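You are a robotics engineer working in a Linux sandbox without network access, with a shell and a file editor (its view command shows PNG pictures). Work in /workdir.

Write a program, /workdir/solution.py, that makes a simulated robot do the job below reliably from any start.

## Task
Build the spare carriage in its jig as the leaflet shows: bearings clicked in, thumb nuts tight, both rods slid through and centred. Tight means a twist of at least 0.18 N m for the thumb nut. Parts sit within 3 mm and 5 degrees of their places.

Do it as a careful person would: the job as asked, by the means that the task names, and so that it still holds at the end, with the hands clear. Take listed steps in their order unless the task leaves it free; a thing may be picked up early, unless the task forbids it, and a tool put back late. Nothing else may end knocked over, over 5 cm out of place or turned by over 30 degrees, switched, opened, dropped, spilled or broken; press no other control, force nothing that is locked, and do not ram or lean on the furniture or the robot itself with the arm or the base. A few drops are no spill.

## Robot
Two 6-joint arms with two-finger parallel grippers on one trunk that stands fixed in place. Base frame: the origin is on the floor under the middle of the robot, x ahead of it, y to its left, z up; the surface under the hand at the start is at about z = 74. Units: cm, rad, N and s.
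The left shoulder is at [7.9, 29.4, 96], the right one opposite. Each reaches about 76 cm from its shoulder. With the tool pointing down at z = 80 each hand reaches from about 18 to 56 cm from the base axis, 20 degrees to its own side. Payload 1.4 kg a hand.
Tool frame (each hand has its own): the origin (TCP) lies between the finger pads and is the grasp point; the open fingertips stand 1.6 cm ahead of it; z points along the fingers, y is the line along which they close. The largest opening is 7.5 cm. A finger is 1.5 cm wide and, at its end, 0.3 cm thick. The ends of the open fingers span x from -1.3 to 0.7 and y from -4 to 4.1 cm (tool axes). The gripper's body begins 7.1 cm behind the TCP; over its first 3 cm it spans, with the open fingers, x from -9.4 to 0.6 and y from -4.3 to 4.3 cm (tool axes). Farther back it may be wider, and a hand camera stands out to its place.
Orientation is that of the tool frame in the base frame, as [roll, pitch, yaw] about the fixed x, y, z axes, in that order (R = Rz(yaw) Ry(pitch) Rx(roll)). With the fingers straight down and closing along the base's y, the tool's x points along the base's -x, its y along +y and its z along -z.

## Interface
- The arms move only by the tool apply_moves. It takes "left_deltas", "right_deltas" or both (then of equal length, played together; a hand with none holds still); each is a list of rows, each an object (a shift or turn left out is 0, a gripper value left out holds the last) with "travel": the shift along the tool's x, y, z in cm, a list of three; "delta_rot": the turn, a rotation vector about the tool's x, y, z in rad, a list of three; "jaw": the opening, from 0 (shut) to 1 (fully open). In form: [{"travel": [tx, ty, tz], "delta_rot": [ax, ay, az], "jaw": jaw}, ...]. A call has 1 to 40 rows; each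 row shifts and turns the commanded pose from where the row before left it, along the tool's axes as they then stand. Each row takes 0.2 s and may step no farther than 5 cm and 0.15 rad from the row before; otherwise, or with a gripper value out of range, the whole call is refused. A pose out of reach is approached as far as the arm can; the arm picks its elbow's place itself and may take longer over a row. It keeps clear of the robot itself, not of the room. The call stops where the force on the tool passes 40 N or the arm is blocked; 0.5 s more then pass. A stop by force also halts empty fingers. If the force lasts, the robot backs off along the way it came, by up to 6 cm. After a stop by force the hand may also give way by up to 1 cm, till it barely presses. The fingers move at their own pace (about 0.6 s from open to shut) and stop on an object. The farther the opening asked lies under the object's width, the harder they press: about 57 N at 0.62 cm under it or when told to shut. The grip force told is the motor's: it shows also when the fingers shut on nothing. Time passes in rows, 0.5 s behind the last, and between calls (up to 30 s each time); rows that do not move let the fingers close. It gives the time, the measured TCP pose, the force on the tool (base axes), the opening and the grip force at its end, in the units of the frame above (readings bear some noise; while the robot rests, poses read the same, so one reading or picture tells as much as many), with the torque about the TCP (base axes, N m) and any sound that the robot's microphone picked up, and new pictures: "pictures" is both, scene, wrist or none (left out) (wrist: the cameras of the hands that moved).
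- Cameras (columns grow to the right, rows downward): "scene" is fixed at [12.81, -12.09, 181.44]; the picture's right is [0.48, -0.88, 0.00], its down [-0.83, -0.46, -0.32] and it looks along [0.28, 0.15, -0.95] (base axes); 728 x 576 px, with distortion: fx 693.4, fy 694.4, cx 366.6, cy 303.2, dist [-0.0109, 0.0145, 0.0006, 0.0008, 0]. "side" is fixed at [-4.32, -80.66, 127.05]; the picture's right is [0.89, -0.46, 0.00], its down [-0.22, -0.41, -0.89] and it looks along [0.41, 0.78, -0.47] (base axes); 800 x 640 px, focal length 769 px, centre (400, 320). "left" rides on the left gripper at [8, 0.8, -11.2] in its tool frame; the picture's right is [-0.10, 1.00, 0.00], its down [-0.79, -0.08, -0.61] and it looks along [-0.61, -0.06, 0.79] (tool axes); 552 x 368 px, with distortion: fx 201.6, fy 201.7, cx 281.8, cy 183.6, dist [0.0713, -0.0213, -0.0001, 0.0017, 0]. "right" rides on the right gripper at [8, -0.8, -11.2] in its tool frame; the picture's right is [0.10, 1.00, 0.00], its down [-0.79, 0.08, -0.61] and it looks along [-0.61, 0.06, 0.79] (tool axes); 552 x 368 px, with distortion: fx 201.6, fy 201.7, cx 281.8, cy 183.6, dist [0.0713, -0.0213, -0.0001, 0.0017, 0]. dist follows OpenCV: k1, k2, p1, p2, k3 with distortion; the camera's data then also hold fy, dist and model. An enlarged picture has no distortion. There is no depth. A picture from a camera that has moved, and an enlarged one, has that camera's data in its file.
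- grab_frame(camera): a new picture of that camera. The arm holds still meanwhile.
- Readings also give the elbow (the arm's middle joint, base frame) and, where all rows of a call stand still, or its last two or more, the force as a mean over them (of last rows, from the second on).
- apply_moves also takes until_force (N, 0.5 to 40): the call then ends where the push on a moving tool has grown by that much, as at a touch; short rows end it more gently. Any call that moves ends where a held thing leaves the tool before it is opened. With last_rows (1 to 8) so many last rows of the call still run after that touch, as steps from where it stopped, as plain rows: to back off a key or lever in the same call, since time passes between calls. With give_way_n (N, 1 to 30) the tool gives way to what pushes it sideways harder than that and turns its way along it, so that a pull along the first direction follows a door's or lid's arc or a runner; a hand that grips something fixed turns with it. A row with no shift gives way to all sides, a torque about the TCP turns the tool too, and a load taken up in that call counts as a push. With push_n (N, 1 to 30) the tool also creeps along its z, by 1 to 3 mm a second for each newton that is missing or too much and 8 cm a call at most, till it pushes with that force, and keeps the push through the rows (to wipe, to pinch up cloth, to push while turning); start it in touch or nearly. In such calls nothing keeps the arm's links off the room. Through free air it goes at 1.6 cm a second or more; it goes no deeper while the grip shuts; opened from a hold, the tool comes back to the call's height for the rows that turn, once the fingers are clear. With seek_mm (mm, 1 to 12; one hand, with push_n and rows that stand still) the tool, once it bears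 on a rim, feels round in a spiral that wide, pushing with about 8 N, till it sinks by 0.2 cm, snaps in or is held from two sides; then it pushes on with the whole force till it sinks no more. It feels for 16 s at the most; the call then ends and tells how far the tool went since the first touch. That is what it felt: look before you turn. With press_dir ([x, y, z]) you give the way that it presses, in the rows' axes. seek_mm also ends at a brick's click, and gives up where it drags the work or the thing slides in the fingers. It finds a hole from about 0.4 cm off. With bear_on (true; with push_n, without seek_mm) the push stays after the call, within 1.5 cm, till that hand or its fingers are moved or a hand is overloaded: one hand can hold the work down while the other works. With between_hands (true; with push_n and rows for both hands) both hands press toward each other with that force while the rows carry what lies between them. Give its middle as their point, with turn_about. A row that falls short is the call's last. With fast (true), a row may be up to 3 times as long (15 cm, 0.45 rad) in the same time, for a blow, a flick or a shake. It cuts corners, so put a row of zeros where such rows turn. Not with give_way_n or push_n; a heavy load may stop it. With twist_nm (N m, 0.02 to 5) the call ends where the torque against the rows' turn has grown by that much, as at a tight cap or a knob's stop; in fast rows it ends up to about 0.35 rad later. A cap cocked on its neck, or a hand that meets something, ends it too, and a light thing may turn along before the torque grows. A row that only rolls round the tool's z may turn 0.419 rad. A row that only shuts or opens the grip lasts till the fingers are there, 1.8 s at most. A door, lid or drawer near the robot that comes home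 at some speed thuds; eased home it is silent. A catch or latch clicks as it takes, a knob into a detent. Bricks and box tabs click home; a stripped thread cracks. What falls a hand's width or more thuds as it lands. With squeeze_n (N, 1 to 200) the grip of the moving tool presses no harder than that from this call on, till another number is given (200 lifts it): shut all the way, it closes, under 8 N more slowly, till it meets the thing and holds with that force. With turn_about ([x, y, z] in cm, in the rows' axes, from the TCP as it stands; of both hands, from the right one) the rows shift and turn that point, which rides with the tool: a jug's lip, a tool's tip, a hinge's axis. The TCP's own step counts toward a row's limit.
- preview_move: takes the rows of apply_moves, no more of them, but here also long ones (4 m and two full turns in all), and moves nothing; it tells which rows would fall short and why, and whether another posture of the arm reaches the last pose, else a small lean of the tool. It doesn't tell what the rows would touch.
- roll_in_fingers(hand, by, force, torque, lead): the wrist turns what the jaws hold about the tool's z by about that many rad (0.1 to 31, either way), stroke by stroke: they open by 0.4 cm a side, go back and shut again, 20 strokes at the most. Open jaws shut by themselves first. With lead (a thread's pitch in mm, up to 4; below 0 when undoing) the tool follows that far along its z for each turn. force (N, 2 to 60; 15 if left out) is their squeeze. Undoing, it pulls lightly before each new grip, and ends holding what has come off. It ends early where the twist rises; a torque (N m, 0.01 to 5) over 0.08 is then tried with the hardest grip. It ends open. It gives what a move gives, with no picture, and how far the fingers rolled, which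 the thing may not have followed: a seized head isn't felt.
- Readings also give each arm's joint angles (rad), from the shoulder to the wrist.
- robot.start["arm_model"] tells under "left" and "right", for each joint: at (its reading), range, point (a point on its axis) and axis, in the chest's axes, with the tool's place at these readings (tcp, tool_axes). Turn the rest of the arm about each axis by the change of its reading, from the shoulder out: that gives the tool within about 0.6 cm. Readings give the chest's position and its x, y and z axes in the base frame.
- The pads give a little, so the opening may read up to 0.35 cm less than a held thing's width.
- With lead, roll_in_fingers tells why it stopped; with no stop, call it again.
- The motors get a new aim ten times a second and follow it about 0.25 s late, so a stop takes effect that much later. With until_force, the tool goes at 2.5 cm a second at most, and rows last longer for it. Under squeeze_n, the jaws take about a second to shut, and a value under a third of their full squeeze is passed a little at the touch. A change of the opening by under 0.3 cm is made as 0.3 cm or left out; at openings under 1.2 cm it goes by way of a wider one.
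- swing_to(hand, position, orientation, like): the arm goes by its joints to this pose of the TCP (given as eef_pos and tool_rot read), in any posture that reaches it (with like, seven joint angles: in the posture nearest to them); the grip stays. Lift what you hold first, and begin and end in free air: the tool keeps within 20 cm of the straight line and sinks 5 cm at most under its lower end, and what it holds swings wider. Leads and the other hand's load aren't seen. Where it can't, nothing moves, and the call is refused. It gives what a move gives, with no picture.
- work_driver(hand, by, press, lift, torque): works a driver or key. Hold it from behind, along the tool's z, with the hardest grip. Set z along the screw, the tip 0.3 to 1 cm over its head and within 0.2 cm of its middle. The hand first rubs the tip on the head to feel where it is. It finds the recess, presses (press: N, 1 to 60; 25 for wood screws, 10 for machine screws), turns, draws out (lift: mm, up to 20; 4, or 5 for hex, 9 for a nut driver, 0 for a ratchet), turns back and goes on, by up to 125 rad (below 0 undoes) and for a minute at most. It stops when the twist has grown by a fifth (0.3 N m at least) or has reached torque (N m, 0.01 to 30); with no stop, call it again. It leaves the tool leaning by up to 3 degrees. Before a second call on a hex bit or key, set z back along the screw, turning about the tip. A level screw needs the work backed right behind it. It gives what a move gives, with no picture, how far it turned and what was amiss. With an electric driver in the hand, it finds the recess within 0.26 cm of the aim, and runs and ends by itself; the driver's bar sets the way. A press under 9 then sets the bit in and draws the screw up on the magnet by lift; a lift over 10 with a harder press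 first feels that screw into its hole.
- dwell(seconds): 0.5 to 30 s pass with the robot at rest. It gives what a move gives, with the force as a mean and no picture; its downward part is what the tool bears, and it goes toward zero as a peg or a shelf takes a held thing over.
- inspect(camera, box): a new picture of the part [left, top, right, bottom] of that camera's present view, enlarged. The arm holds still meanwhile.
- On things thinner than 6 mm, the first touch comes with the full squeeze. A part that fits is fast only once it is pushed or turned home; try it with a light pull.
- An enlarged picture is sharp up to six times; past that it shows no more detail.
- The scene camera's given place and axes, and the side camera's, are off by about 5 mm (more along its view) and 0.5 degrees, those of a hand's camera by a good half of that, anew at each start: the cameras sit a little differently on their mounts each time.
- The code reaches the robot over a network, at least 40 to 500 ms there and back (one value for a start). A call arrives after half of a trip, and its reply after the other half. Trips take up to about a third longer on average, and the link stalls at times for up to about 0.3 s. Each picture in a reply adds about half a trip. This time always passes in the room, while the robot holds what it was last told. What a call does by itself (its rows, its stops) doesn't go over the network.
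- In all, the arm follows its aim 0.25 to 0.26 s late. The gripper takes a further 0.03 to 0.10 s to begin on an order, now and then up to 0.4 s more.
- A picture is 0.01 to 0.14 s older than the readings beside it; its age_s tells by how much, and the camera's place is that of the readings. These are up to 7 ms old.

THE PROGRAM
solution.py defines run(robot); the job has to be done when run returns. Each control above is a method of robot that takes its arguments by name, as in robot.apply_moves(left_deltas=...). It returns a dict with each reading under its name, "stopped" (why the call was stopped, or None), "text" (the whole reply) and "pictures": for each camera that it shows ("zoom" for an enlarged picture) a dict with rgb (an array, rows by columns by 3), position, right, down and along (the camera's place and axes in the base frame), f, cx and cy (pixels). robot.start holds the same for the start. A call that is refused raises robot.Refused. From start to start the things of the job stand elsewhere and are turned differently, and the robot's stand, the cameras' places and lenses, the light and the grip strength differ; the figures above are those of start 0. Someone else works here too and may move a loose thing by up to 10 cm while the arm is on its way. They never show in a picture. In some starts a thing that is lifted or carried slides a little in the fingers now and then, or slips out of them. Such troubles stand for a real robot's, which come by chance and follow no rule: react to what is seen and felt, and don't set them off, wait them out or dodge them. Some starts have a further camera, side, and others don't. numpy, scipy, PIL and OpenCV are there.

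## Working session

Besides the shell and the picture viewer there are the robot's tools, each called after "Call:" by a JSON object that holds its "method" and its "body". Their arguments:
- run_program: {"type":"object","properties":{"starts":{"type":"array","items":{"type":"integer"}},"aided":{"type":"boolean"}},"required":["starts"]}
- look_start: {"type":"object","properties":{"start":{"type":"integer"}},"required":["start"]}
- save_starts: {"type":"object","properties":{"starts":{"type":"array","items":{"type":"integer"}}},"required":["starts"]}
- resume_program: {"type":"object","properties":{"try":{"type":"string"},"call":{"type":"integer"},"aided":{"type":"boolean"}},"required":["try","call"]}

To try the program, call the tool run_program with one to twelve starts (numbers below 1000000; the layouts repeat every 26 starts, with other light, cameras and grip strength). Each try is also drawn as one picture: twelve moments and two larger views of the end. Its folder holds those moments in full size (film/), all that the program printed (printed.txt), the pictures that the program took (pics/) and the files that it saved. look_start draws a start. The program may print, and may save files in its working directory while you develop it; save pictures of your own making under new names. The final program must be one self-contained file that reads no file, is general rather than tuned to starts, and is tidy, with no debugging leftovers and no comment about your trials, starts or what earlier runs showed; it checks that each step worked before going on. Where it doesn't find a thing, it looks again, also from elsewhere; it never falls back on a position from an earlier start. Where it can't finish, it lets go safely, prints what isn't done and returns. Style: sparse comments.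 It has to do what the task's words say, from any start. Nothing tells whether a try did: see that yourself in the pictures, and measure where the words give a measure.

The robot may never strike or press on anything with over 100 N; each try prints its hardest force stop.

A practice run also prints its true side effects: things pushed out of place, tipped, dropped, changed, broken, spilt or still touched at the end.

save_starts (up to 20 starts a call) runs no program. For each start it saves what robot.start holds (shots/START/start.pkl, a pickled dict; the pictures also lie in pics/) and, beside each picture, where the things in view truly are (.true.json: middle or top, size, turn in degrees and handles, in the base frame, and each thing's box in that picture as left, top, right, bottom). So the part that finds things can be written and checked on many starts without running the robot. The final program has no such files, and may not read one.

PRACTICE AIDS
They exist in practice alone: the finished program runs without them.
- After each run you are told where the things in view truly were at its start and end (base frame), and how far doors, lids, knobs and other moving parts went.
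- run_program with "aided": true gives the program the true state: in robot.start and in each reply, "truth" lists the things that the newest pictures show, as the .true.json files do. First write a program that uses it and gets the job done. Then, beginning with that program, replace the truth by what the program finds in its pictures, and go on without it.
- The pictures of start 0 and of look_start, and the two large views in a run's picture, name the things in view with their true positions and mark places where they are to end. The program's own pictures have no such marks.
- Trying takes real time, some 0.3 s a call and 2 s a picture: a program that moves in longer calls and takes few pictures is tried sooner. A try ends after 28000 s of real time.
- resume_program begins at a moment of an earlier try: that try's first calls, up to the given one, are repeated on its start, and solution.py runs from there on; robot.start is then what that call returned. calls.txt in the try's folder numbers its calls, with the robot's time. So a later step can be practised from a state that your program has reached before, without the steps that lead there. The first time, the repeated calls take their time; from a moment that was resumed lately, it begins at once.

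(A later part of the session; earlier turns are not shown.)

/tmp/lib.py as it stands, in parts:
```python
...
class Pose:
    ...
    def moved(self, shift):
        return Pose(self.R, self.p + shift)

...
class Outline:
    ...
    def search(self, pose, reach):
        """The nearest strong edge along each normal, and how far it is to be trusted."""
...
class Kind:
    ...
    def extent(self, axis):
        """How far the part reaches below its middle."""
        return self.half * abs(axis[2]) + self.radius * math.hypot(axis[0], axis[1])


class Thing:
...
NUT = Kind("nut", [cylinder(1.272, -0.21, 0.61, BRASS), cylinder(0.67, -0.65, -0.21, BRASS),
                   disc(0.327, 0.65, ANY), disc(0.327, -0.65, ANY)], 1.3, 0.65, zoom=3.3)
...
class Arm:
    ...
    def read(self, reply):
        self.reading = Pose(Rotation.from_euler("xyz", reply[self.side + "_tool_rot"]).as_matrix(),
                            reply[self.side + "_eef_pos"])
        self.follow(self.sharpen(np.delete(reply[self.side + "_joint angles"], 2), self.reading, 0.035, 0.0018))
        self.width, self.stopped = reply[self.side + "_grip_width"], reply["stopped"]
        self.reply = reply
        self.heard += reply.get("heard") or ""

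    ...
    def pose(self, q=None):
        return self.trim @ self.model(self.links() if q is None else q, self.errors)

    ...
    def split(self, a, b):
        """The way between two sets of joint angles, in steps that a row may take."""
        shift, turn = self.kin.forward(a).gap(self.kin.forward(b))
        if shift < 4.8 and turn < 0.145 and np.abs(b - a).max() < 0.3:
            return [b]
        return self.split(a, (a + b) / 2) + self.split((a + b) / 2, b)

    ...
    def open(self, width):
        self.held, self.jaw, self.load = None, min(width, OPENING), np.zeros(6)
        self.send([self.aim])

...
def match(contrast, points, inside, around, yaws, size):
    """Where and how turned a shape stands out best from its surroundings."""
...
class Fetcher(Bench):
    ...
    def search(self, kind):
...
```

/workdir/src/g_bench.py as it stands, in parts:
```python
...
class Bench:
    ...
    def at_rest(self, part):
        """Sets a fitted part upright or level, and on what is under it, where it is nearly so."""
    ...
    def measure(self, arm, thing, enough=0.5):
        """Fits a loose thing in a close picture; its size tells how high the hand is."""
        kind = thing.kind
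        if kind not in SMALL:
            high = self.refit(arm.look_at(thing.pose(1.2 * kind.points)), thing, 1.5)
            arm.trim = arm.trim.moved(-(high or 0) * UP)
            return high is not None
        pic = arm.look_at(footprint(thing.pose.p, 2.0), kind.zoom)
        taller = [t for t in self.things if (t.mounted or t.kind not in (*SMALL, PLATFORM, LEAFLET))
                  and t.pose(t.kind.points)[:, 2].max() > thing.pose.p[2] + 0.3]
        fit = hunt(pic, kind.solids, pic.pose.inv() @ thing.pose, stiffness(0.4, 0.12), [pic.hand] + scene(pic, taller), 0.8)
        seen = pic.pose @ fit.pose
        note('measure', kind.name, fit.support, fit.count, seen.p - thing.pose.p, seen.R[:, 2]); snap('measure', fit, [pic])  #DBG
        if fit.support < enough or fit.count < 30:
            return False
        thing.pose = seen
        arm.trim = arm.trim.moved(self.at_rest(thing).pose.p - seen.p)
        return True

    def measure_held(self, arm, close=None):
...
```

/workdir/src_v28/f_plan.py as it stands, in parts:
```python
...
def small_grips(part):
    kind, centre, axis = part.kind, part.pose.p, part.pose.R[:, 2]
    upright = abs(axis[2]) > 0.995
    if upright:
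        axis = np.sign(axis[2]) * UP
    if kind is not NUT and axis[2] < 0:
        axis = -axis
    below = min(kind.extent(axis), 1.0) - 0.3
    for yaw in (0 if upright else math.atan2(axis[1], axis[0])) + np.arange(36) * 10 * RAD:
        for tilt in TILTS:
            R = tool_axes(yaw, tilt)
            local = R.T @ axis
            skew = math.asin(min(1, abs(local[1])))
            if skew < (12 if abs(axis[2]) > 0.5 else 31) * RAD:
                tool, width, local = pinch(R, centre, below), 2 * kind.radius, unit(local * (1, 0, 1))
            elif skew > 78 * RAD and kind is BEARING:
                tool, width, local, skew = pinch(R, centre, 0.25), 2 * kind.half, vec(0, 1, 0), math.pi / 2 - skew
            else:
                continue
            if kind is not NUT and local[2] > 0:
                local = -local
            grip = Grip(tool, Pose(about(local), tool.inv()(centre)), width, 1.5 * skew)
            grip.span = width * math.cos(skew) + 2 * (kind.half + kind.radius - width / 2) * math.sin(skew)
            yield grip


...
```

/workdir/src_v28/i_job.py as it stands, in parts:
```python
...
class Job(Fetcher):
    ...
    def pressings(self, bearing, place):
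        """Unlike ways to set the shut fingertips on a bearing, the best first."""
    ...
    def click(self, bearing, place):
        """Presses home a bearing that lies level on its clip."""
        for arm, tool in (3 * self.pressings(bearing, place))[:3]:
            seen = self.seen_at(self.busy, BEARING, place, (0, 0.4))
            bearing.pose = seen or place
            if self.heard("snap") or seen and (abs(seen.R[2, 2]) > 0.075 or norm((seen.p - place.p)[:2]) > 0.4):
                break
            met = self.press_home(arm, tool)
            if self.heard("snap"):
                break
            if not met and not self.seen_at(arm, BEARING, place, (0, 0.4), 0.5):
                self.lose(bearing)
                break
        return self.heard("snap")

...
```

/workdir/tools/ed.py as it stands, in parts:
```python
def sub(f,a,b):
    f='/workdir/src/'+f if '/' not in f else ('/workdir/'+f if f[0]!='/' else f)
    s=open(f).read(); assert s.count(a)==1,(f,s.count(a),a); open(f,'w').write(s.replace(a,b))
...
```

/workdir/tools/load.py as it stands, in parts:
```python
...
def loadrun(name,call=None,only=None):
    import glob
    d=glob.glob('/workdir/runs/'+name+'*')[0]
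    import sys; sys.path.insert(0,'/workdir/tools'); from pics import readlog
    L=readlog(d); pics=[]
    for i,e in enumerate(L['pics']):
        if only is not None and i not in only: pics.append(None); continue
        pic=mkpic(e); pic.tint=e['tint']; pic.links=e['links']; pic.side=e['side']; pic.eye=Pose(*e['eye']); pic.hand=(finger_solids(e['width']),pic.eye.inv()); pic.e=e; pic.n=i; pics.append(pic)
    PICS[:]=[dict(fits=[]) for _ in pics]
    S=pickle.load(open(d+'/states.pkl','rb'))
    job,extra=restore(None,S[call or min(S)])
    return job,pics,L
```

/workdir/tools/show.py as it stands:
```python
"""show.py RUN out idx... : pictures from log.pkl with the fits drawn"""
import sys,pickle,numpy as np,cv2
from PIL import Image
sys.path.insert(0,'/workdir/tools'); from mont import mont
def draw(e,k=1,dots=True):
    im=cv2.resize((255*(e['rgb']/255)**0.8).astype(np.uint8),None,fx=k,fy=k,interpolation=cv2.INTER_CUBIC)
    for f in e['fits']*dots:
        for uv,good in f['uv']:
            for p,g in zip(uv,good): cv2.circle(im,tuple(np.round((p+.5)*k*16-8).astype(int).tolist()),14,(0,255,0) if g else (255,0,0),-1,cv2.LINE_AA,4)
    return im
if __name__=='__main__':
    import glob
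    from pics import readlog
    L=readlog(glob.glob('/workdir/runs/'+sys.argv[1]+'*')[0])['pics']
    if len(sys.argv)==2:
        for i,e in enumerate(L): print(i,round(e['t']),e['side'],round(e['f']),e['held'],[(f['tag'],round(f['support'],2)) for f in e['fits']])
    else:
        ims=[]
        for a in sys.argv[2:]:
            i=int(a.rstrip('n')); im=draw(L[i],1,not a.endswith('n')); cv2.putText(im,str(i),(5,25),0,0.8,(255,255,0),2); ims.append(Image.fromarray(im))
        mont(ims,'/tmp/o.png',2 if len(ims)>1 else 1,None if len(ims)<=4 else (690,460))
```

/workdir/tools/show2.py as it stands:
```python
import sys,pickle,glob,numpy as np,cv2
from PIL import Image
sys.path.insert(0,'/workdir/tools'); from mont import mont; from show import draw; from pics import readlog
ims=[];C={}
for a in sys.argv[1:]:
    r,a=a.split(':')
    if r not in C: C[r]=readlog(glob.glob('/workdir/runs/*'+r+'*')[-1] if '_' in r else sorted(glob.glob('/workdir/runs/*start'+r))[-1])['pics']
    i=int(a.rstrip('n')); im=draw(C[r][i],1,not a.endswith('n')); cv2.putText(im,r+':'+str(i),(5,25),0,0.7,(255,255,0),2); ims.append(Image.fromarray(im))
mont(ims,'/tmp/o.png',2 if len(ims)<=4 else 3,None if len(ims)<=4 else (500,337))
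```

```bash
cd /workdir && cat src/h_fetch.py; ./tools/lg.sh 028_start8329 60 175 170 | grep -v "sight\|travel" | head -70
```

```text
# ---------------------------------------------------------------- fetching things

# How far from its seat a part first meets its guide, and how hard it is held (N).
ENTRY = {BEARING: 0.6, IDLER: 1.6, SPACER: 3.6, COVER: 1.6, NUT: 1.1, ROD: 14.8}
SQUEEZE = {BEARING: 200, IDLER: 25, SPACER: 25, COVER: 40, NUT: 40, ROD: 200}
ROD_SHORT = 6.2      # a rod is let go so far before its seat, and taken anew by its end


def stations(kind, seat):
    """The poses through which the hand has to take a part at its seat, each with the lift needed there."""
    if kind is ROD:
        return [(seat @ Pose(p=-back * UP), 2) for back in (ROD_SHORT, 11, ENTRY[ROD] + 1.5)]
    if kind is NUT:
        return [(seat.moved(0.6 * UP).turned(turn * UP), 2) for turn in (0, -0.9)]
    return [(seat.moved((0 if kind is BEARING else 0.3) * UP), ENTRY[kind] + 1.2)]


def leaning(kind, axis, rods):
    """For a thing set down with this axis: how far from rest it is, and how far from how it is needed."""
    upright, flat = math.acos(min(1, abs(axis[2]))), math.asin(min(1, abs(axis[2])))
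    if kind is BEARING:
        skew = math.acos(min(1, abs(unit(axis * (1, 1, 0)) @ rods)))
        return flat / 32, skew + 2 * (skew > 40 * RAD)
    if kind is NUT and (axis[2] < 0 or upright > 45 * RAD):
        return flat / 15, 4.0
    return {ROD: flat / 4, COVER: upright / 10, SPACER: upright / 22}.get(kind, upright / 32), 0.0


class Fetcher(Bench):
    def placing(self, arm, room, kind, hold, width, place, margin, short=0.0):
        """The best of the poses in which a thing held so can be brought to its place, or so far short of it."""
        choices, back, clear = [], hold.inv(), 0.04 if kind is BEARING else CLEAR
        steep = 0.7 if kind is NUT else 0.5      # a nut held more aslant is seen edge-on, and its depth misjudged
        for seat in seatings(kind, place):
            if (seat.R @ back.R)[2, 2] < -steep:
                eases = []
                for station, lift in stations(kind, seat):
                    eases.append(room.ease(arm, (station @ back).moved(short * UP), (width + 0.65, width), clear, lift, margin))
                    if eases[-1] is None:
                        break
                else:
                    choices.append((min(eases), seat))
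        return best(choices)

    def free_spots(self, room, kind, place):
        """Bare places on the table, handy for the arm that is nearest to the place."""
        base = min((arm.kin.base for arm in self.arms), key=lambda b: norm(b - place.p))
        points = grid(TABLE + 0.8, 1.5, (24, -46, 62, 46)).reshape(-1, 3)
        flat = spatial.cKDTree(room.points[room.points[:, 2] < TABLE + 8, :2])
        free = np.minimum(flat.query(points[:, :2])[0], inset(self.table, points) - 2) * (room.slabs.distance(points - 0.5 * UP) > 0)
        free -= {COVER: 4.5, ROD: 5.5}.get(kind, 0)
        merit = 0.4 * np.minimum(free, 5) - 0.05 * np.abs(np.linalg.norm((points - base)[:, :2], axis=1) - 46)
        merit -= 0.02 * np.abs(points[:, 1] - 0.3 * base[1])
        spots = []
        for i in np.argsort(-merit):
            if free[i] > 2.6 and len(spots) < 12 and all(norm(points[i] - p) > 5 for _, p in spots):
                spots.append((merit[i], points[i]))
        return spots

    def staging(self, arm, room, kind, hold, width, spots, lenience=1.0):
        """The best way to set a thing down so that it comes to rest as it is needed."""
        attitudes = []
        for yaw, tilt in itertools.product(np.arange(24) * 15 * RAD, TILTS):
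            R = tool_axes(yaw, tilt)
            lean, amiss = leaning(kind, R @ hold.R[:, 2], self.jig.R[:, 1])
            depth = -np.min(hold(kind.points) @ R[2] - R[2] @ hold.p)
            fingers = min(R[2] @ (vec(x, 0, 1.49) - hold.p) for x in (FRONT, -0.65))
            drop = max(0.03, 0.15 - fingers - depth)
            if lean < lenience * RAD and drop < 0.6 * lenience:
                attitudes.append((1.7 * lean / RAD + amiss + 2 * drop, R, depth + drop))
        found = None
        for cost, R, height in sorted(attitudes, key=lambda a: a[0]):
            for merit, spot in spots:
                if found and 1.6 + merit - cost < found[0]:
                    break
                tool = Pose(R, vec(*spot[:2], TABLE + height) - R @ hold.p)
                ease = room.ease(arm, tool, (width + 1.0,))
                if ease is not None and (not found or ease + merit - cost > found[0]):
                    points = (tool @ hold)(kind.points)
                    if room.tree.query(points)[0].min() > 0.8 and inset(self.table, points).min() > 1:
                        found = ease + merit - cost, tool
        return found

    def choose(self, thing, place, arms, near=None):
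        """The best grip: one that serves for the place as well, else one to set the thing down with."""
        room, options = self.room(thing), {}
        for grip in grips(thing):
            for arm in arms:
                ease = room.ease(arm, grip.tool, (grip.span + 0.7, grip.width), lift=3)
                if ease is not None:
                    merit = ease - grip.cost - (0.8 * near.gap(grip.tool)[1] if near else 0)
                    merit -= sum(shift < 2 and turn < 0.45 for shift, turn in map(grip.tool.gap, self.bad_grips))
                    options[arm, grip.key] = best([(merit, arm, grip), options.get((arm, grip.key), (None,))])
        options = sorted(options.values(), key=lambda o: -o[0])
        spots = self.free_spots(room, thing.kind, place)
        for margin in (1.0, 0.6, None, 0.3) if thing.kind in SMALL else (1.0, 0.6, 0.3, None):
            found = None
            for merit, arm, grip in options:
                if found and merit + (1.3 if margin else 2.8) < found[0]:
                    break
                then = (self.placing(arm, room, thing.kind, grip.hold, grip.width, place, margin) if margin else
                        self.staging(arm, room, thing.kind, grip.hold, grip.width, spots))
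                if then and (not found or merit + then[0] > found[0]):
                    found = merit + then[0], arm, grip
            if found:
                note('plan', thing.kind.name, thing.pose.p, thing.pose.R[:, 2], found[1].side, 'margin', margin, 'merit', float(found[0]), 'z', found[2].tool.R[:, 2], 'y', found[2].tool.R[:, 1])  #DBG
                return found
        return None

    def opening(self, arm, thing, grip):
        room = self.room(thing)
        return next((grip.span + more for more in (1.8, 1.4, 1.0) if room.clearance(arm, grip.tool, grip.span + more) > 0.25),
                    grip.span + 0.7)

    def pick(self, thing, place):
        """Takes the thing up; gives the arm that holds it, or None."""
        plan = self.choose(thing, place, self.arms)
        if not plan:
            thing = self.find_again(self.approach(thing.pose.p), thing)
            plan = thing and self.choose(thing, place, self.arms)
        if not plan:
            if thing and thing.kind in SMALL:
                self.rake(thing)
            return None
        _, arm, grip = plan
        for _ in range(3):
            self.travel(arm, grip.tool.moved(5.5 * UP), grip.span + 1.8)
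            thing = self.find_again(arm, thing)
            plan = thing and not self.fast(thing, place) and self.choose(thing, place, [arm], grip.tool)
            if not plan:
                return None
            before, (_, arm, grip) = grip, plan
            shift, turn = before.tool.gap(grip.tool)
            if shift < 2.5 and turn < 0.4:
                break
        else:
            self.travel(arm, grip.tool.moved(4 * UP))
        if self.take(arm, thing, grip):
            return arm
        self.bad_grips.append(grip.tool)
        return None

    def approach(self, point):
        """Brings the nearer hand to where it sees a place closely; gives that arm."""
        arm = min(self.arms, key=lambda a: norm(a.kin.base - point))
        out = unit((point - arm.kin.base) * (1, 1, 0))
        tilt = 30 * RAD * ramp(norm(point - arm.kin.base), 45, 70)
        self.travel(arm, Pose(tool_axes(math.atan2(out[1], out[0]), tilt), point + 8 * UP - 2 * out), OPENING)
        return arm

    def take(self, arm, thing, grip):
        arm.jaw = self.opening(arm, thing, grip)
        arm.move(grip.tool.moved(3.0 * UP), 1.5)
        arm.move(grip.tool.moved(2.2 * UP))
        before = thing.pose
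        if not self.measure(arm, thing):
            self.rise(arm, 4)
            return False
        tool = grip.tool.moved(thing.pose.p - before.p)
        long = 1 if thing.kind is COVER else 2
        if abs(before.R[2, long]) < 0.9:
            tool = tool.turned(swing(before.R[:, long], thing.pose.R[:, long])[2] * UP, thing.pose.p)
        arm.move(tool.moved(1.6 * UP))
        arm.settle(tool.moved(1.5 * UP), TIP, 0.12, 3)
        arm.move(tool, 0.5, free=False)
        arm.settle(tool, TIP, 0.15, 2)
        note('at grip', arm.miss(tool, grip.hold.p))  #DBG
        if arm.miss(tool, TIP)[2] < -0.15:
            arm.press(0 * UP, 2)
        arm.shut(SQUEEZE[thing.kind])
        note('shut', float(arm.width), 'of', float(grip.width))  #DBG
        if not -min(0.6, grip.width / 2) < arm.width - grip.width < 0.15 or thing.kind is BEARING and self.heard("snap"):
            arm.open(grip.span + 1.0)
            self.rise(arm, 5)
            return False
        pitch = rotvec(arm.pose().R.T @ tool.R) * (0, 1, 0)
        arm.held, arm.gripped = thing, arm.width
        arm.hold = Pose(rot(pitch) @ grip.hold.R, arm.pose().inv()(thing.pose.p) * (1, 0, 1))
        self.rise(arm, 4.5, 1.0)
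        self.measure_held(arm)
        return True

    def find_again(self, arm, thing):
        """Looks for the thing at its place and then around it; it may have been moved."""
        kind, centre = thing.kind, thing.pose.p
        if kind not in SMALL:
            self.look_around(arm, centre, 7)
            found = thing if self.measure(arm, thing) else None
        else:
            nearest = lambda radius: min((t for t in self.look_around(arm, centre, radius) if t.kind is kind),
                                         key=lambda t: norm(t.pose.p - centre), default=None)
            found = nearest(5)
            if not found or norm(found.pose.p - centre) > 2.5:
                found = thing if self.measure(arm, thing, 0.45 if covered(centre, self.loose(CARRIAGE), 0) else 0.62) else nearest(13)
        self.things = [t for t in self.things if t not in (thing, found)] + [found] * bool(found)
        self.prune(found)
        return found

    def raking(self, thing):
        """The best stroke that draws a part to a handier place with the side of the shut fingers."""
        room, choices, centre = self.room(thing), [], thing.pose.p
        points = thing.pose(thing.kind.points)
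        top = points[:, 2].max()
        for arm, skew in itertools.product(self.arms, (0, 8, -8, 18, -18, 30, -30, 45, -45)):
            out = rot(skew * RAD * UP) @ unit((centre - arm.kin.base) * (1, 1, 0))
            heading, edge = math.atan2(out[1], out[0]), np.max((points - centre) @ out)
            for length in (3, 4.5, 6):
                track = centre - np.linspace(1, length, 8)[:, None] * out
                free = min(room.tree.query(track)[0].min(), room.slabs.distance(track * (1, 1, 0) + (TABLE + 0.4) * UP).min())
                if free < edge + 0.7:
                    break
                handy = min(free - edge, 2.5) / 2.5 - 0.25 * max(0, norm((track[-1] - arm.kin.base)[:2]) - 67.5)
                for roll, tilt, beyond in itertools.product((90, -90), range(45, 70, 4), (1.0, 0.6, 0.2, -0.3, -0.8, -1.2)):
                    R = tool_axes(heading, tilt * RAD, roll * RAD)
                    sunk = max(0, beyond) * math.tan((80 - tilt) * RAD)
                    tool = Pose(R, vec(*(centre + (edge + beyond) * out)[:2], top + 0.22 - sunk) - 1.49 * R[:, 2])
                    eases = [room.ease(arm, tool.moved(-back * out), (0.0,), 0.05, 2.5) for back in (0, length)]
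                    if None not in eases:
                        choices.append((min(eases) + handy + 1.5 * min(beyond, 0.7) + sunk, arm, tool, -length * out))
        return best(choices)

    def rake(self, thing):
        for _ in range(2):
            plan = self.raking(thing)
            if not plan:
                return
            _, arm, tool, stroke = plan
            self.travel(arm, tool.moved(5 * UP + 0.3 * stroke), 0.0)
            before, thing = thing.pose.p, self.find_again(arm, thing)
            if not thing or norm(thing.pose.p - before) > 3:
                return
        arm.move(arm.reachable(tool.moved(2 * UP)))
        plan = self.measure(arm, thing) and self.raking(thing)
        if plan and plan[1] is arm:
            _, arm, tool, stroke = plan
            note('rake', thing.kind.name, thing.pose.p, arm.side, tool.R[:, 2], tool.R[:, 0], tool.p + 1.49 * tool.R[:, 2] - thing.pose.p, stroke, 'spare', arm.solve(tool)[1])  #DBG
            if arm.pose().gap(tool)[1] > 0.3:
                self.rise(arm, 4)
                self.travel(arm, tool.moved(4 * UP))
            arm.move(tool.moved(1.5 * UP))
            arm.settle(tool.moved(1.2 * UP), TIP, 0.12, 3)
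            arm.move(tool, 0.4, free=False)
            note('  at', arm.miss(tool, TIP)); arm.look_at(footprint(thing.pose.p, 3))  #DBG
            arm.glide(arm.line(tool, tool.moved(stroke), 0.3), -2.0 * UP, push=True)
            note('  end', arm.miss(tool.moved(stroke), TIP)); arm.look_at(footprint(thing.pose.p + stroke, 5))  #DBG
            arm.press(0 * UP, 2)
            thing.pose = thing.pose.moved(stroke)
        self.rise(arm, 5)

    def let_go(self, arm, more=0.7):
        thing = arm.held
        thing.pose = arm.pose() @ arm.hold
        arm.open(arm.width + more + 0.2)
        return thing

    def lay_down(self, thing):
        """Takes it that a thing has come to rest below where it was."""
        axis, centre = thing.pose.R[:, 2], thing.pose.p
        if thing.kind is COVER:
            R, height = rot(swing(axis, UP)) @ thing.pose.R, 0.25
        else:
            axis = UP if abs(axis[2]) > 0.7 and thing.kind is not ROD else unit(axis * (1, 1, 0))
            R, height = about(axis), thing.kind.extent(axis)
        if any(covered(centre, [rest], 0) for rest in self.loose({ROD: ROD_REST, COVER: COVER_REST}.get(thing.kind))):
            thing.pose = Pose(R, vec(*centre[:2], TABLE + RESTS[thing.kind]))
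        else:
            thing.pose = Pose(R, vec(*centre[:2], floor_at([t for t in self.things if t is not thing], centre) + height))

    def set_down(self, arm, place):
        kind, room = arm.held.kind, self.room(arm.held)
        spots = self.free_spots(room, kind, place)
        found = self.staging(arm, room, kind, arm.hold, arm.width, spots) or self.staging(arm, room, kind, arm.hold, arm.width, spots, 6)
        if not found:
            raise Stuck("there is no place to set the " + kind.name + " down")
        tool = found[1]
        note('stage', tool.p, (tool @ arm.hold).R[:, 2])  #DBG
        self.travel(arm, tool.moved(4 * UP))
        arm.move(tool.moved(0.8 * UP))
        for depth in (0, 0.25, 0.5):
            arm.move(tool.moved(-depth * UP), 0.4, free=False)
            if arm.miss(tool.moved(-depth * UP), arm.hold.p)[2] < -0.15:
                break
        self.lay_down(self.let_go(arm, 1.0))
        self.rise(arm, 5)

    def search(self, kind):
        for views in (VIEWS, MORE_VIEWS):
            pics = self.scan(self.left, views) + self.scan(self.right, views)
            if views is VIEWS:
                first = pics
            if kind not in SMALL:
                self.failures = []
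                self.list_large(first + pics * (views is not VIEWS), kind)
            self.list_parts(first + pics * (views is not VIEWS))
            if any(self.failed(t) < 3 for t in self.likeliest(kind)):
                return
        self.failures = []

    def lodged(self, kind, place):
        """A thing that sits on this place's guide already, or None."""
        return next((t for t in self.loose(kind) if all(arm.held is not t for arm in self.arms)
                     and norm((t.pose.p - place.p)[:2]) < 0.7 and abs(t.pose.R[:, 2] @ place.R[:, 2]) > 0.95), None)

    def fast(self, thing, place):
        """Whether a thing must not be lifted, since the plate would come up with it."""
        return thing is self.lodged(thing.kind, place) and (thing.kind is NUT or thing.kind is BEARING and self.heard("snap"))

    def fetch(self, kind, place):
        """Ends with a part of this kind in a hand that can bring it to the place, or with one lodged there."""
        searches = 0
        for _ in range(16):
            arm, lodged = next((a for a in self.arms if a.held), None), self.lodged(kind, place)
            things = [lodged] if lodged else [t for t in self.likeliest(kind) if self.failed(t) < 3]
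            if arm:
                found = not lodged and self.placing(arm, self.room(arm.held), kind, arm.hold, arm.width + 0.1, place,
                                                    0.25, 0.2 * (kind is BEARING))
                if found:
                    return arm, found[1]
                self.set_down(arm, place)
            elif lodged and (self.failed(lodged) or self.fast(lodged, place)):
                self.failures = []
                return None, None
            elif things:
                thing = min(things, key=lambda t: norm(t.pose.p - place.p) + 20 * self.failed(t))
                self.failures.append(thing.pose.p)
                if self.pick(thing, place):
                    self.failures.pop()
            elif searches < 3:
                searches += 1
                self.search(kind)
        raise Stuck("no " + kind.name + " could be " + ("fetched" if things else "found"))

    def recover(self):
        """After a move was stopped: sees what the hand still holds, and gets clear."""
        arm = self.busy
        arm.read(arm.robot.dwell(seconds=1.0))
        arm.resume()
        thing, arm.held = arm.held, arm.held if arm.holds() else None
        if thing and not arm.held and arm.width > 0.4:
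            arm.held, arm.gripped = thing, arm.width
            self.rise(arm, 3, 1.0)
            self.set_down(arm, self.jig)
        elif thing and not arm.held:
            thing.pose = arm.pose() @ arm.hold
            self.lay_down(thing)
        elif not thing and arm.jaw == 0 and arm.width > 0.4:
            arm.open(arm.width + 1.2)
        elif thing and thing.kind is ROD:
            arm.move(arm.reachable(arm.pose().moved(-2.5 * (arm.pose() @ arm.hold).R[:, 2])), 0.5, free=False)
        self.rise(arm, 4, 1.0)
        if arm.held:
            self.measure_held(arm)
    91 c49 fixtures [('jig', 0.0, array([57.76,  0.07])), ('parts board', 0.84, array([56., 22.])), ('cover rest', 0.88, array([42.75, 15.25])), ('rod rest', 0.78, array(
    91 c49 CHECKPOINT bearing call 49
    91 c49 plan bearing [55.7  11.04 74.75] [0.27 0.96 0.  ] left margin None merit 2.84 z [ 0.05 -0.64 -0.77] y [1.   0.08 0.  ]
   110 c51 glimpse 0.83 233 [ 0.09 -0.3  -0.05]
   110 c51 refit parts board [0.83] 195 own 0.83 195 [ 0.12  0.13  0.01 -0.07 -0.14  0.16]
   110 c51 plan bearing [56.01 10.93 75.18] [-0.19  0.89  0.41] left margin None merit 2.92 z [ 0.12 -0.56 -0.82] y [0.98 0.2  0.  ]
   115 c54 measure bearing 0.82 284 [ 0.09 -1.63 -1.42] [-0.17  0.87  0.47]
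   126 c61 at grip [-0.06 -0.25 -1.09]
   129 c63 shut 0.00 of 1.50
   133 c65 plan bearing [56.1   9.3  75.23] [-0.17  0.87  0.47] left margin None merit 1.83 z [ 0.01 -0.26 -0.97] y [-1.   -0.02  0.  ]
   146 c69 glimpse 0.41 462 [-0.35  0.62  0.12]
   146 c69 refit parts board [0.08 0.67 0.76 0.68 0.77 0.2 ] 79 own 0.76 79 [ 0.97  1.12  0.04 -0.02  0.    0.07]
   146 c70 measure bearing 0.23 180 [-0.27  0.47  0.91] [-0.19  0.8   0.56]
   146 c71 glimpse 0.26 489 [-0.4   0.24 -0.05]
   146 c71 refit parts board [0.74 0.72 0.74 0.74 0.74 0.72] 47 own 0.74 47 [ 0.02 -0.05 -0.01  0.01  0.01 -0.02]
   146 c71 plan bearing [53.25 27.02 75.55] [-0.57  0.82 -0.  ] left margin 1.00 merit 1.57 z [ 0.63  0.44 -0.64] y [-0.57  0.82  0.  ]
   158 c73 refit parts board [0.86] 436 own 0.86 437 [ 0.2  -0.16 -0.34  0.02 -0.3  -0.29]
   158 c73 plan bearing [54.1  27.65 75.65] [-0.49  0.87 -0.08] left margin 1.00 merit 2.15 z [ 0.64  0.36 -0.68] y [-0.49  0.87  0.  ]
   162 c76 measure bearing 0.89 210 [-0.85 -0.51  0.07] [-0.51  0.86 -0.02]
   166 c78 at grip [ 0.08 -0.    0.02]
   168 c79 shut 2.35 of 2.40
   170 c81 held bearing 0.91 136 1 [-0.09  0.02  0.06 -1.81  0.   -0.57] w 2.35
   170 c81 CHECKPOINT held call 81
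   174 c84 held bearing 0.92 138 1 [-0.01 -0.    0.02  0.01 -0.61  0.1 ] w 2.35
```

```bash
cd /workdir && python3 tools/show.py 028_start8329 | awk '$2>=100 && $2<=150' 
```

```text
25 110 left 579 None [('glimpse', 0.83), ('refit', 0.83), ('seen', 0.65)]
26 115 left 1215 None [('measure', 0.82)]
27 146 left 620 None [('glimpse', 0.41), ('refit', 0.77)]
28 146 left 1215 None [('measure', 0.23)]
29 146 left 286 None [('glimpse', 0.26), ('refit', 0.74), ('seen', 0.79), ('seen', 0.75)]
```

```bash
cd /workdir && python3 tools/show2.py 8329:25 8329:26 8329:26n 8329:27 8329:28 8329:29; grep -n "def hunt" -A22 src/b_vision.py;  grep -n "^class Fit" -A62 src/b_vision.py
```

```text
296:def hunt(pic, solids, pose, firmness, others, span):
297-    """The best of the fits begun at this pose and up to span cm beside it, nearer and farther."""
298-    scale = pic.f / norm(pose.p)
299-    reaches = max(0.2 * scale, 6), max(0.08 * scale, 4), 3, 2.5
300-    fits = [Fit([pic], solids, pose, firmness, others, reaches)]
301-    for depth in (1, 0.95, 1.05, 0.9, 1.1):
302-        if max(fit.support for fit in fits) < 0.88:
303-            start = slide(pic, solids, Pose(pose.R, depth * pose.p), others, int(span * scale), full=18)
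304-            fits.append(Fit([pic], solids, start, firmness, others, reaches[1:]))
305-    return max(fits, key=lambda fit: fit.support * min(1, fit.count / 60) - 0.8 * abs(norm(fit.pose.p) / norm(pose.p) - 1))
228:class Fit:
229-    """Fits a body's pose (camera axes) to the edges in pictures taken from one place."""
230-
231-    def __init__(self, pics, solids, pose, firmness, others=(), reaches=(10, 5, 2.5), prior=None, spacing=4.0):
232-        prior = prior or pose
233-        self.pose, self.support, self.count, self.information = pose, 0.0, 0, firmness
234-        for reach in reaches:
235-            self.outlines = [o for o in (Outline(p, solids, self.pose, others, spacing) for p in pics) if len(o.points)]
236-            if not self.outlines:
237-                self.support, self.count = 0.0, 0
238-                return
239-            for _ in range(2):
240-                self.settle([o.search(self.pose, reach) for o in self.outlines], reach, prior, firmness)
241-
242-    def settle(self, found, reach, prior, firmness):
243-        trust = np.concatenate([t for _, t in found])
244-        self.count = len(trust)
245-        for scale in np.geomspace(reach, max(1.0, reach / 2.5), 4):
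246-            rows, misses = [], []
247-            for o, (target, _) in zip(self.outlines, found):
248-                X = self.pose(o.points)
249-                g = o.pic.f / X[:, 2:] * np.c_[o.normals, -np.sum(o.normals * X[:, :2], 1) / X[:, 2]]
250-                rows.append(np.c_[g, np.cross(X - self.pose.p, g)])
251-                misses.append(np.sum((target - o.pic.pixel(X)) * o.normals, 1))
252-            J, self.miss = np.vstack(rows), np.concatenate(misses)
253-            self.weight = trust / (1 + (self.miss / scale) ** 2) ** 2
254-            w = self.weight / (0.25 * scale ** 2 * (1 + self.count / 40))
255-            self.information = J.T @ (J * w[:, None]) + firmness
256-            pull = np.r_[prior.p - self.pose.p, rotvec(prior.R @ self.pose.R.T)]
257-            d = np.linalg.solve(self.information, J.T @ (w * self.miss) + firmness @ pull)
258-            self.pose = Pose(rot(d[3:]) @ self.pose.R, self.pose.p + d[:3])
259-        self.good = (np.abs(self.miss) < 1.3) & (trust > 0.2)
260-        self.support = float(self.good.mean())
261-
262-
263-def slide(pic, solids, pose, others, span, turns=(0.0,), full=40):
264-    """Coarse search: turns the camera, by up to span pixels, till the body's outline lies on edges."""
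265-    k = max(1, int(round(span / 24)))
266-    image = cv2.resize(pic.smooth(0.8 * k), None, fx=1 / k, fy=1 / k, interpolation=cv2.INTER_AREA)
267-    gx, gy = (cv2.Sobel(image, cv2.CV_32F, dx, 1 - dx, scale=0.25) for dx in (1, 0))
268-    m = int(span / k) + 1
269-    pad = lambda g: np.pad(g, ((3 * m, 3 * m), (3 * m, 3 * m), (0, 0)))
270-    gx, gy = pad(gx), pad(gy)
271-    o = Outline(pic, solids, pose, others, 5.0, clear=1.0, margin=-span)
272-    if len(o.points) < 8:
273-        return pose
274-    o.keep(np.linspace(0, len(o.points) - 1, min(len(o.points), 220)).astype(int))
275-    expected = CONTRAST[o.inner, o.outer].astype(float)
276-    best, middle = (-1.0, pose), unit(pose(o.points).mean(0))
277-    d = np.arange(-m, m + 1)
278-    nearness = np.exp(-0.25 * (d[:, None] ** 2 + d ** 2) / m ** 2)
279-    for turn in turns:
280-        turned = pose.turned(turn * middle, np.zeros(3))
281-        at = np.round((pic.pixel(turned(o.points)) + 0.5) / k - 0.5).astype(int) + 3 * m
282-        at = np.clip(at, m, np.array(gx.shape[1::-1]) - m - 1)
283-        total = np.zeros((2 * m + 1, 2 * m + 1))
284-        for (u, v), n, e in zip(at, o.normals, expected):
285-            window = np.s_[v - m:v + m + 1, u - m:u + m + 1]
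286-            g = n[0] * gx[window] + n[1] * gy[window]
287-            total += np.minimum(np.maximum(g @ e, 0) if e.any() else np.linalg.norm(g, axis=2), full)
288-        total = cv2.GaussianBlur(total, (0, 0), 0.8) * nearness
289-        v, u = np.unravel_index(total.argmax(), total.shape)
290-        if total[v, u] > best[0]:
```

View /tmp/o.png

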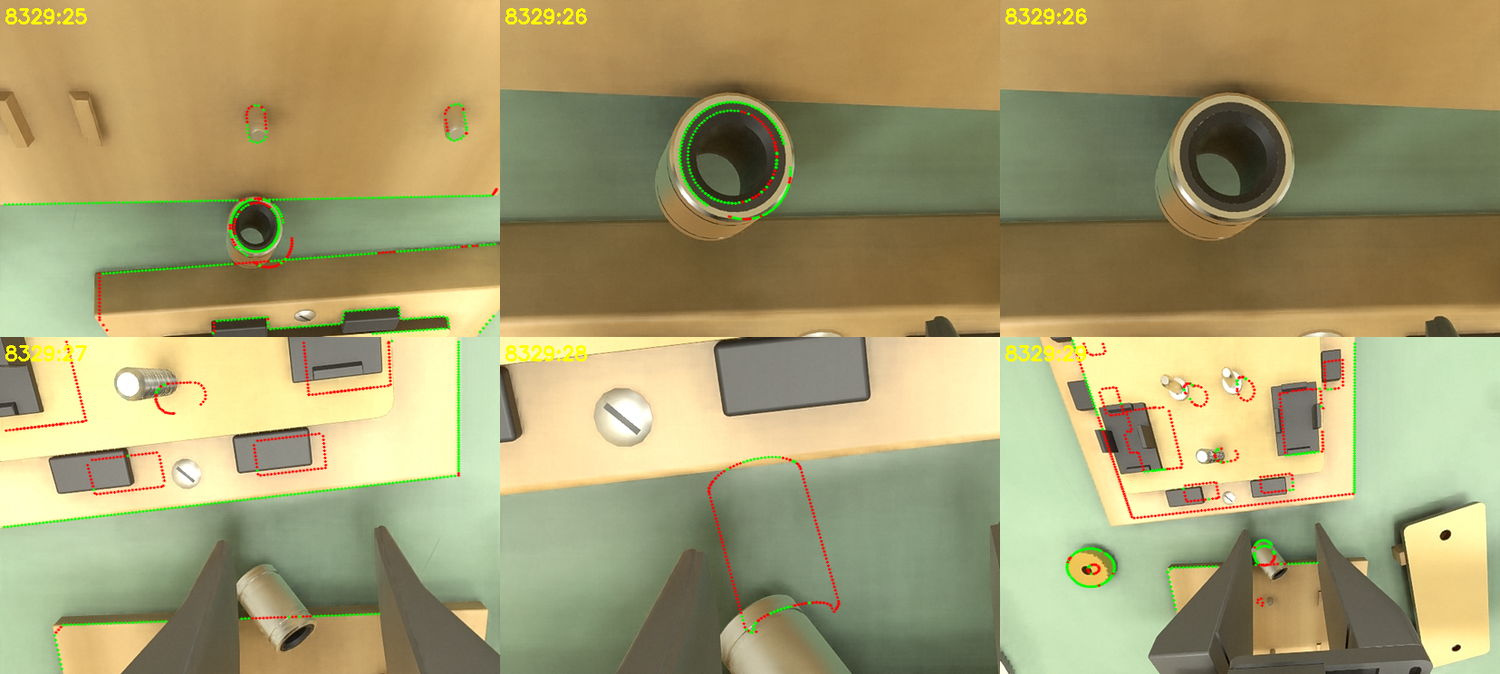

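```bash
cd /workdir && cat > /tmp/m1.py <<'E'
import glob,re,numpy as np
R=[]
for d in sorted(glob.glob('/workdir/runs/02[3-8]*')):
    log=open(d+'/log.txt').read().split('\n')
    for i,l in enumerate(log):
        m=re.match(r'\s*(\d+) c\d+ measure (\w+) ([\d.]+) (\d+) \[(.*?)\] \[(.*?)\]',l)
        if not m: continue
        nxt=[x for x in log[i+1:i+8] if ' at grip' in x or ' shut ' in x or ' measure ' in x or ' plan ' in x]
        if not nxt or ' at grip' not in nxt[0] or len(nxt)<2: continue
        s=np.array(m[5].split(),float); ax=np.array(m[6].split(),float); w=re.search(r'shut ([\d.]+) of ([\d.]+)',nxt[1])
        if not w: continue
        g=np.array(re.search(r'\[(.*?)\]',nxt[0])[1].split(),float)
        R.append((d[-13:],int(m[1]),m[2],float(m[3]),s,ax,g,float(w[1]),float(w[2])))
print(len(R)); z=np.array([r[4][2] for r in R]); print(np.percentile(z,[0,1,5,50,95,99,100]))
for r in R:
    if abs(r[4][2])>0.6 or abs(r[7]-r[8])>0.4 or np.abs(r[6]).max()>0.5: print(*r)
E
python3 /tmp/m1.py; grep -n "BEARING" src/c_models.py
```

```text
497
[-1.42   -0.562  -0.352  -0.05    0.28    0.4104  0.49  ]
023_start5201 688 nut 0.73 [-0.12  0.01 -0.04] [-0.02 -0.    1.  ] [-0.21  0.06 -0.56] 2.48 2.6
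023_start5205 135 bearing 0.8 [ 0.37  0.24 -0.23] [-0.99  0.15 -0.01] [-0.25 -0.01 -1.17] 0.0 2.4
023_start5205 423 bearing 0.77 [-0.01  0.16 -0.46] [ 1.   -0.03 -0.05] [-0.41 -0.12 -0.61] 0.0 2.4
023_start5209 168 bearing 0.75 [-0.08 -0.06 -0.23] [ 0.08  1.   -0.04] [0.11 0.01 0.01] 2.98 2.4
023_start5210 506 bearing 0.55 [-0.22 -0.17 -0.09] [-0.4   0.91 -0.08] [ 0.02 -0.01 -0.27] 0.0 2.4
023_start5214 186 bearing 0.75 [ 0.3   0.19 -0.13] [0.   1.   0.03] [-0.07 -0.2  -0.29] 0.0 2.4
023_start5225 281 bearing 0.64 [-0.17  0.28 -0.25] [-0.1   0.99  0.02] [-0.02 -0.04 -0.15] 3.05 2.4
026_start6244 203 bearing 0.82 [ 0.17  0.07 -0.66] [-0.45  0.89  0.05] [ 0.04 -0.07 -0.17] 2.38 2.4
026_start6253 156 bearing 0.89 [-0.07  0.04  0.23] [-0.25  0.97  0.02] [ 0.01  0.02 -1.31] 0.0 2.4
026_start6257 207 bearing 0.74 [-0.43  0.2  -0.61] [ 0.41  0.91 -0.02] [ 0.01  0.02 -0.08] 2.38 2.4
027_start7281 1298 nut 0.85 [0.1  0.17 0.08] [ 0.01 -0.   -1.  ] [-0.06 -0.08 -0.11] 0.0 2.6
027_start7281 1327 nut 0.8 [-0.14  0.18  0.24] [ 0. -0. -1.] [-0.01  0.03 -0.46] 0.0 2.6
027_start7281 1378 nut 0.81 [-0.13  0.07  0.22] [-0.   -0.01 -1.  ] [ 0.1   0.18 -0.89] 0.03 2.6
027_start7281 1505 nut 0.77 [-0.18  0.07  0.23] [ 0.   -0.01 -1.  ] [-0.2   0.09 -0.9 ] 0.0 2.6
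027_start7281 1564 nut 0.86 [-0.1  -0.2   0.33] [ 0.01 -0.   -1.  ] [-0.54  0.36 -1.39] 0.0 2.6
027_start7281 1681 nut 0.86 [-0.1  -0.15  0.28] [ 0.01 -0.01 -1.  ] [-0.48  0.36 -1.43] 0.0 2.6
027_start7281 1715 nut 0.88 [-0.23 -0.1   0.31] [ 0.  0. -1.] [-0.47  0.4  -1.38] 0.0 2.6
027_start7281 1736 nut 0.84 [-0.02 -0.11  0.17] [ 0.   -0.02 -1.  ] [-0.06  0.04 -1.11] 0.0 2.6
027_start7291 239 bearing 0.69 [-0.25  0.01  0.19] [ 0.04  1.   -0.  ] [0.06 0.06 0.16] 2.97 2.4
027_start7291 413 bearing 0.73 [ 0.62  0.07 -0.7 ] [0.05 1.   0.02] [ 0.09  0.03 -0.02] 3.02 2.4
027_start7291 618 bearing 0.68 [-0.06  0.02 -0.71] [-0.    1.    0.01] [ 0.2   0.12 -0.37] 2.37 2.4
027_start7291 707 bearing 0.75 [-0.65 -0.03  0.41] [-0.15  0.99  0.08] [ 0.07 -0.03 -0.04] 0.0 2.4
028_start8329 115 bearing 0.82 [ 0.09 -1.63 -1.42] [-0.17  0.87  0.47] [-0.06 -0.25 -1.09] 0.0 1.5
70:BEARING = Kind("bearing", [cylinder(0.75, -1.15, 1.15, STEEL)] + [
81:SMALL = BEARING, IDLER, SPACER, NUT
82:COUNTS = {BEARING: 4, IDLER: 4, SPACER: 2, COVER: 1, NUT: 2, ROD: 2}
```

```bash
cd /workdir && for d in runs/02[3-7]*; do s=$(grep -E "SETBACK|NOT DONE|STUCK|Stuck" $d/log.txt | sed -E 's/ c[0-9]+ / /; s/ +/ /g; s/stopped in row.*: the/the/; s/\(hand on.*//' | cut -c1-48 | head -8 | tr '\n' ';'); e=$(grep -c "CHECKPOINT end" $d/log.txt); echo "${d#runs/} end=$e $s"; done; sed -n 60,84p src/c_models.py
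```

```text
023_start5200 end=1 
023_start5201 end=1  756 NOT DONE nut; 1332 STUCK no nut could be found;
023_start5203 end=1  356 SETBACK the force on the tool passed its li;
023_start5205 end=1  408 SETBACK the force on the tool passed its li; 690 STUCK no bearing could be found;
023_start5206 end=1  1822 STUCK a bearing has come out of its clip;
023_start5209 end=0  163 NOT DONE bearing; 214 NOT DONE bearing; 300 NOT DONE bearing; 323 SETBACK the arm was blocked; the commanded ; 338 SETBACK the arm was blocked ; 388 NOT DONE bearing; 469 NOT DONE bearing; 829 SETBACK the bearing slipped out;
023_start5210 end=1  253 NOT DONE bearing; 328 SETBACK the force on the tool passed its li; 396 NOT DONE bearing; 1977 STUCK a rod could not be centred; 2245 STUCK a rod could not be centred;
023_start5211 end=0  289 NOT DONE bearing; 370 NOT DONE bearing; 729 NOT DONE cover; 860 STUCK no cover could be found; 1766 NOT DONE rod; 1914 STUCK a bearing has come out of its clip; 2094 STUCK no rod could be found; raise Stuck("no " + kind.name + " could be " + ;
023_start5214 end=0  296 NOT DONE bearing; 667 STUCK no bearing could be fetched; 1013 STUCK no bearing could be found; 1098 NOT DONE idler; 1536 STUCK no idler could be found; raise Stuck("no " + kind.name + " could be " + ;<run_path>.Stuck: no idler could be found;
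023_start5219 end=1  303 SETBACK the force on the tool passed its li; 335 SETBACK the force on the tool passed its li; 392 NOT DONE bearing; 665 STUCK no bearing could be found;
023_start5222 end=1 
023_start5225 end=1  276 NOT DONE bearing;
024_start5211 end=0 
025_start5211 end=0 
026_start6242 end=1  1946 NOT DONE rod; 2335 STUCK no rod could be found;
026_start6244 end=1 
026_start6247 end=1 
026_start6248 end=1  309 NOT DONE bearing;
026_start6252 end=1 
026_start6253 end=0 
026_start6255 end=1 
026_start6257 end=1 
026_start6260 end=0  918 NOT DONE nut; 999 NOT DONE nut; 1216 STUCK no nut could be found; 1402 STUCK no nut could be found; 1659 STUCK a rod could not be centred; raise Stuck("a rod could not be centred");<run_path>.Stuck: a rod could not be centred;
026_start6261 end=1  800 STUCK no idler could be found;
026_start6263 end=1 
026_start6264 end=1 
027_start6242 end=1 
027_start6260 end=1  566 NOT DONE spacer; 624 NOT DONE spacer; 859 STUCK no spacer could be found; 1118 STUCK no spacer could be found;
027_start7280 end=1 
027_start7281 end=1  800 NOT DONE nut; 1748 STUCK no nut could be found;
027_start7283 end=1 
027_start7285 end=1  140 SETBACK the force on the tool passed its li; 197 SETBACK the force on the tool passed its li;
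027_start7289 end=1 
027_start7290 end=0  249 NOT DONE bearing; 396 NOT DONE bearing; 767 STUCK no bearing could be found; 2060 NOT DONE rod; 2345 NOT DONE rod; 2499 STUCK no rod could be found; raise Stuck("no " + kind.name + " could be " + ;<run_path>.Stuck: no rod could be found;
027_start7291 end=0  137 NOT DONE bearing; 324 NOT DONE bearing; 628 STUCK no bearing could be fetched; 1597 SETBACK the nut slipped out; 2351 NOT DONE rod;
027_start7294 end=1 
027_start7296 end=1 
027_start7301 end=1 
class Thing:
    def __init__(self, kind, pose, merit=0.0):
        self.kind, self.pose, self.merit = kind, pose, merit
        self.mounted = False


def blocks(name, material, *boxes):
    return Kind(name, [prism(oblong(*box[:4]), *box[4:], material) for box in boxes])


BEARING = Kind("bearing", [cylinder(0.75, -1.15, 1.15, STEEL)] + [
    solid for s in (1, -1) for solid in (cylinder(0.75, 1.15 * s, 1.195 * s, STEEL, top=0.7), disc(0.63, 1.2 * s, DARK))], 0.75, 1.2)
IDLER = Kind("idler", [cylinder(0.9, 0.55, 0.7, BLUE, creased=True), cylinder(0.62, -0.55, 0.55, BLUE),
                       cylinder(0.9, -0.7, -0.55, BLUE, creased=True)], 0.9, 0.7)
SPACER = Kind("spacer", [cylinder(0.7, -0.98, 0.98, WHITE, creased=True)], 0.7, 1.0)
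NUT = Kind("nut", [cylinder(1.272, -0.21, 0.61, BRASS), cylinder(0.67, -0.65, -0.21, BRASS),
                   disc(0.327, 0.65, ANY), disc(0.327, -0.65, ANY)], 1.3, 0.65, zoom=3.3)
ROD = Kind("rod", [cylinder(0.4, -9.9, 9.9, STEEL, n=16)]
           + [cylinder(0.4, 9.9 * s, 10 * s, STEEL, WHITE, n=16, top=0.31) for s in (1, -1)], 0.4, 10.0)
COVER = Kind("cover", [prism(oblong(0, 0, 2.5, 6.2, 0.5), -0.25, 0.25, DARK, GOLD)]
             + [disc(0.33, 0.25, DARK, y=y) for y in (4.8, -4.8)])
SMALL = BEARING, IDLER, SPACER, NUT
COUNTS = {BEARING: 4, IDLER: 4, SPACER: 2, COVER: 1, NUT: 2, ROD: 2}
CARRIAGE, HOLDER = Kind("carriage", PLATE), Kind("jig", STAND)
BOARD = Kind("parts board", [prism(oblong(0, 0, 7, 10), 0, 0.8, WOOD)] + [
```

```bash
cd /workdir && cat > /tmp/e.py <<'E'
import sys; sys.path.insert(0,'/workdir/tools')
from ed import *
sub('src/g_bench.py','''        if fit.support < enough or fit.count < 30:
            return False
        thing.pose = seen
        arm.trim = arm.trim.moved(self.at_rest(thing).pose.p - seen.p)
        return True
''','''        resting = self.at_rest(Thing(kind, seen)).pose
        if fit.support < enough or fit.count < 30 or resting.p[2] - seen.p[2] > 0.95:
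            return False
        thing.pose, arm.trim = resting, arm.trim.moved(resting.p - seen.p)
        return True
''')
sub('src/h_fetch.py','''        self.bad_grips.append(grip.tool)
''','''        self.bad_grips.append(grip.tool)
        arm.trim = Pose()
''')
sub('src/f_plan.py','''    below = min(kind.extent(axis), 1.0) - 0.3
''','''    below = min(kind.extent(axis), 1.0) - (0.2 if kind is NUT and axis[2] < 0 else 0.3)
''')
sub('src/i_job.py','(3 * self.pressings(bearing, place))[:3]','(5 * self.pressings(bearing, place)[:3])[:5]')
E
python3 /tmp/e.py && ./mk.sh exp/full1.py && cat exp/full1.py && timeout 300 python3 tools/mock.py 021_start3120 49 | tail -3
```

```text
_trace=trace
def trace(arm,n):
    _trace(arm,n)
    if NOW[0]>2500: raise RuntimeError('too long')
_mount=Job.mount
def mount(self,kind,place):
    try: _mount(self,kind,place)
    except Stuck as e:
        note('STUCK',str(e)); print('STUCK',e,'at %.0f s'%NOW[0]); self.stuck=getattr(self,'stuck',0)+1
        if self.stuck>2: raise
        self.give_up(); self.busy=None
Job.mount=mount
   919 c547 CHECKPOINT end
   919 c547 travel right [ 26. -48.  98.] rise 0 least 3.09
calls 391 pics 157 t 925.4000000000441 cpu 45.57905054092407
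```

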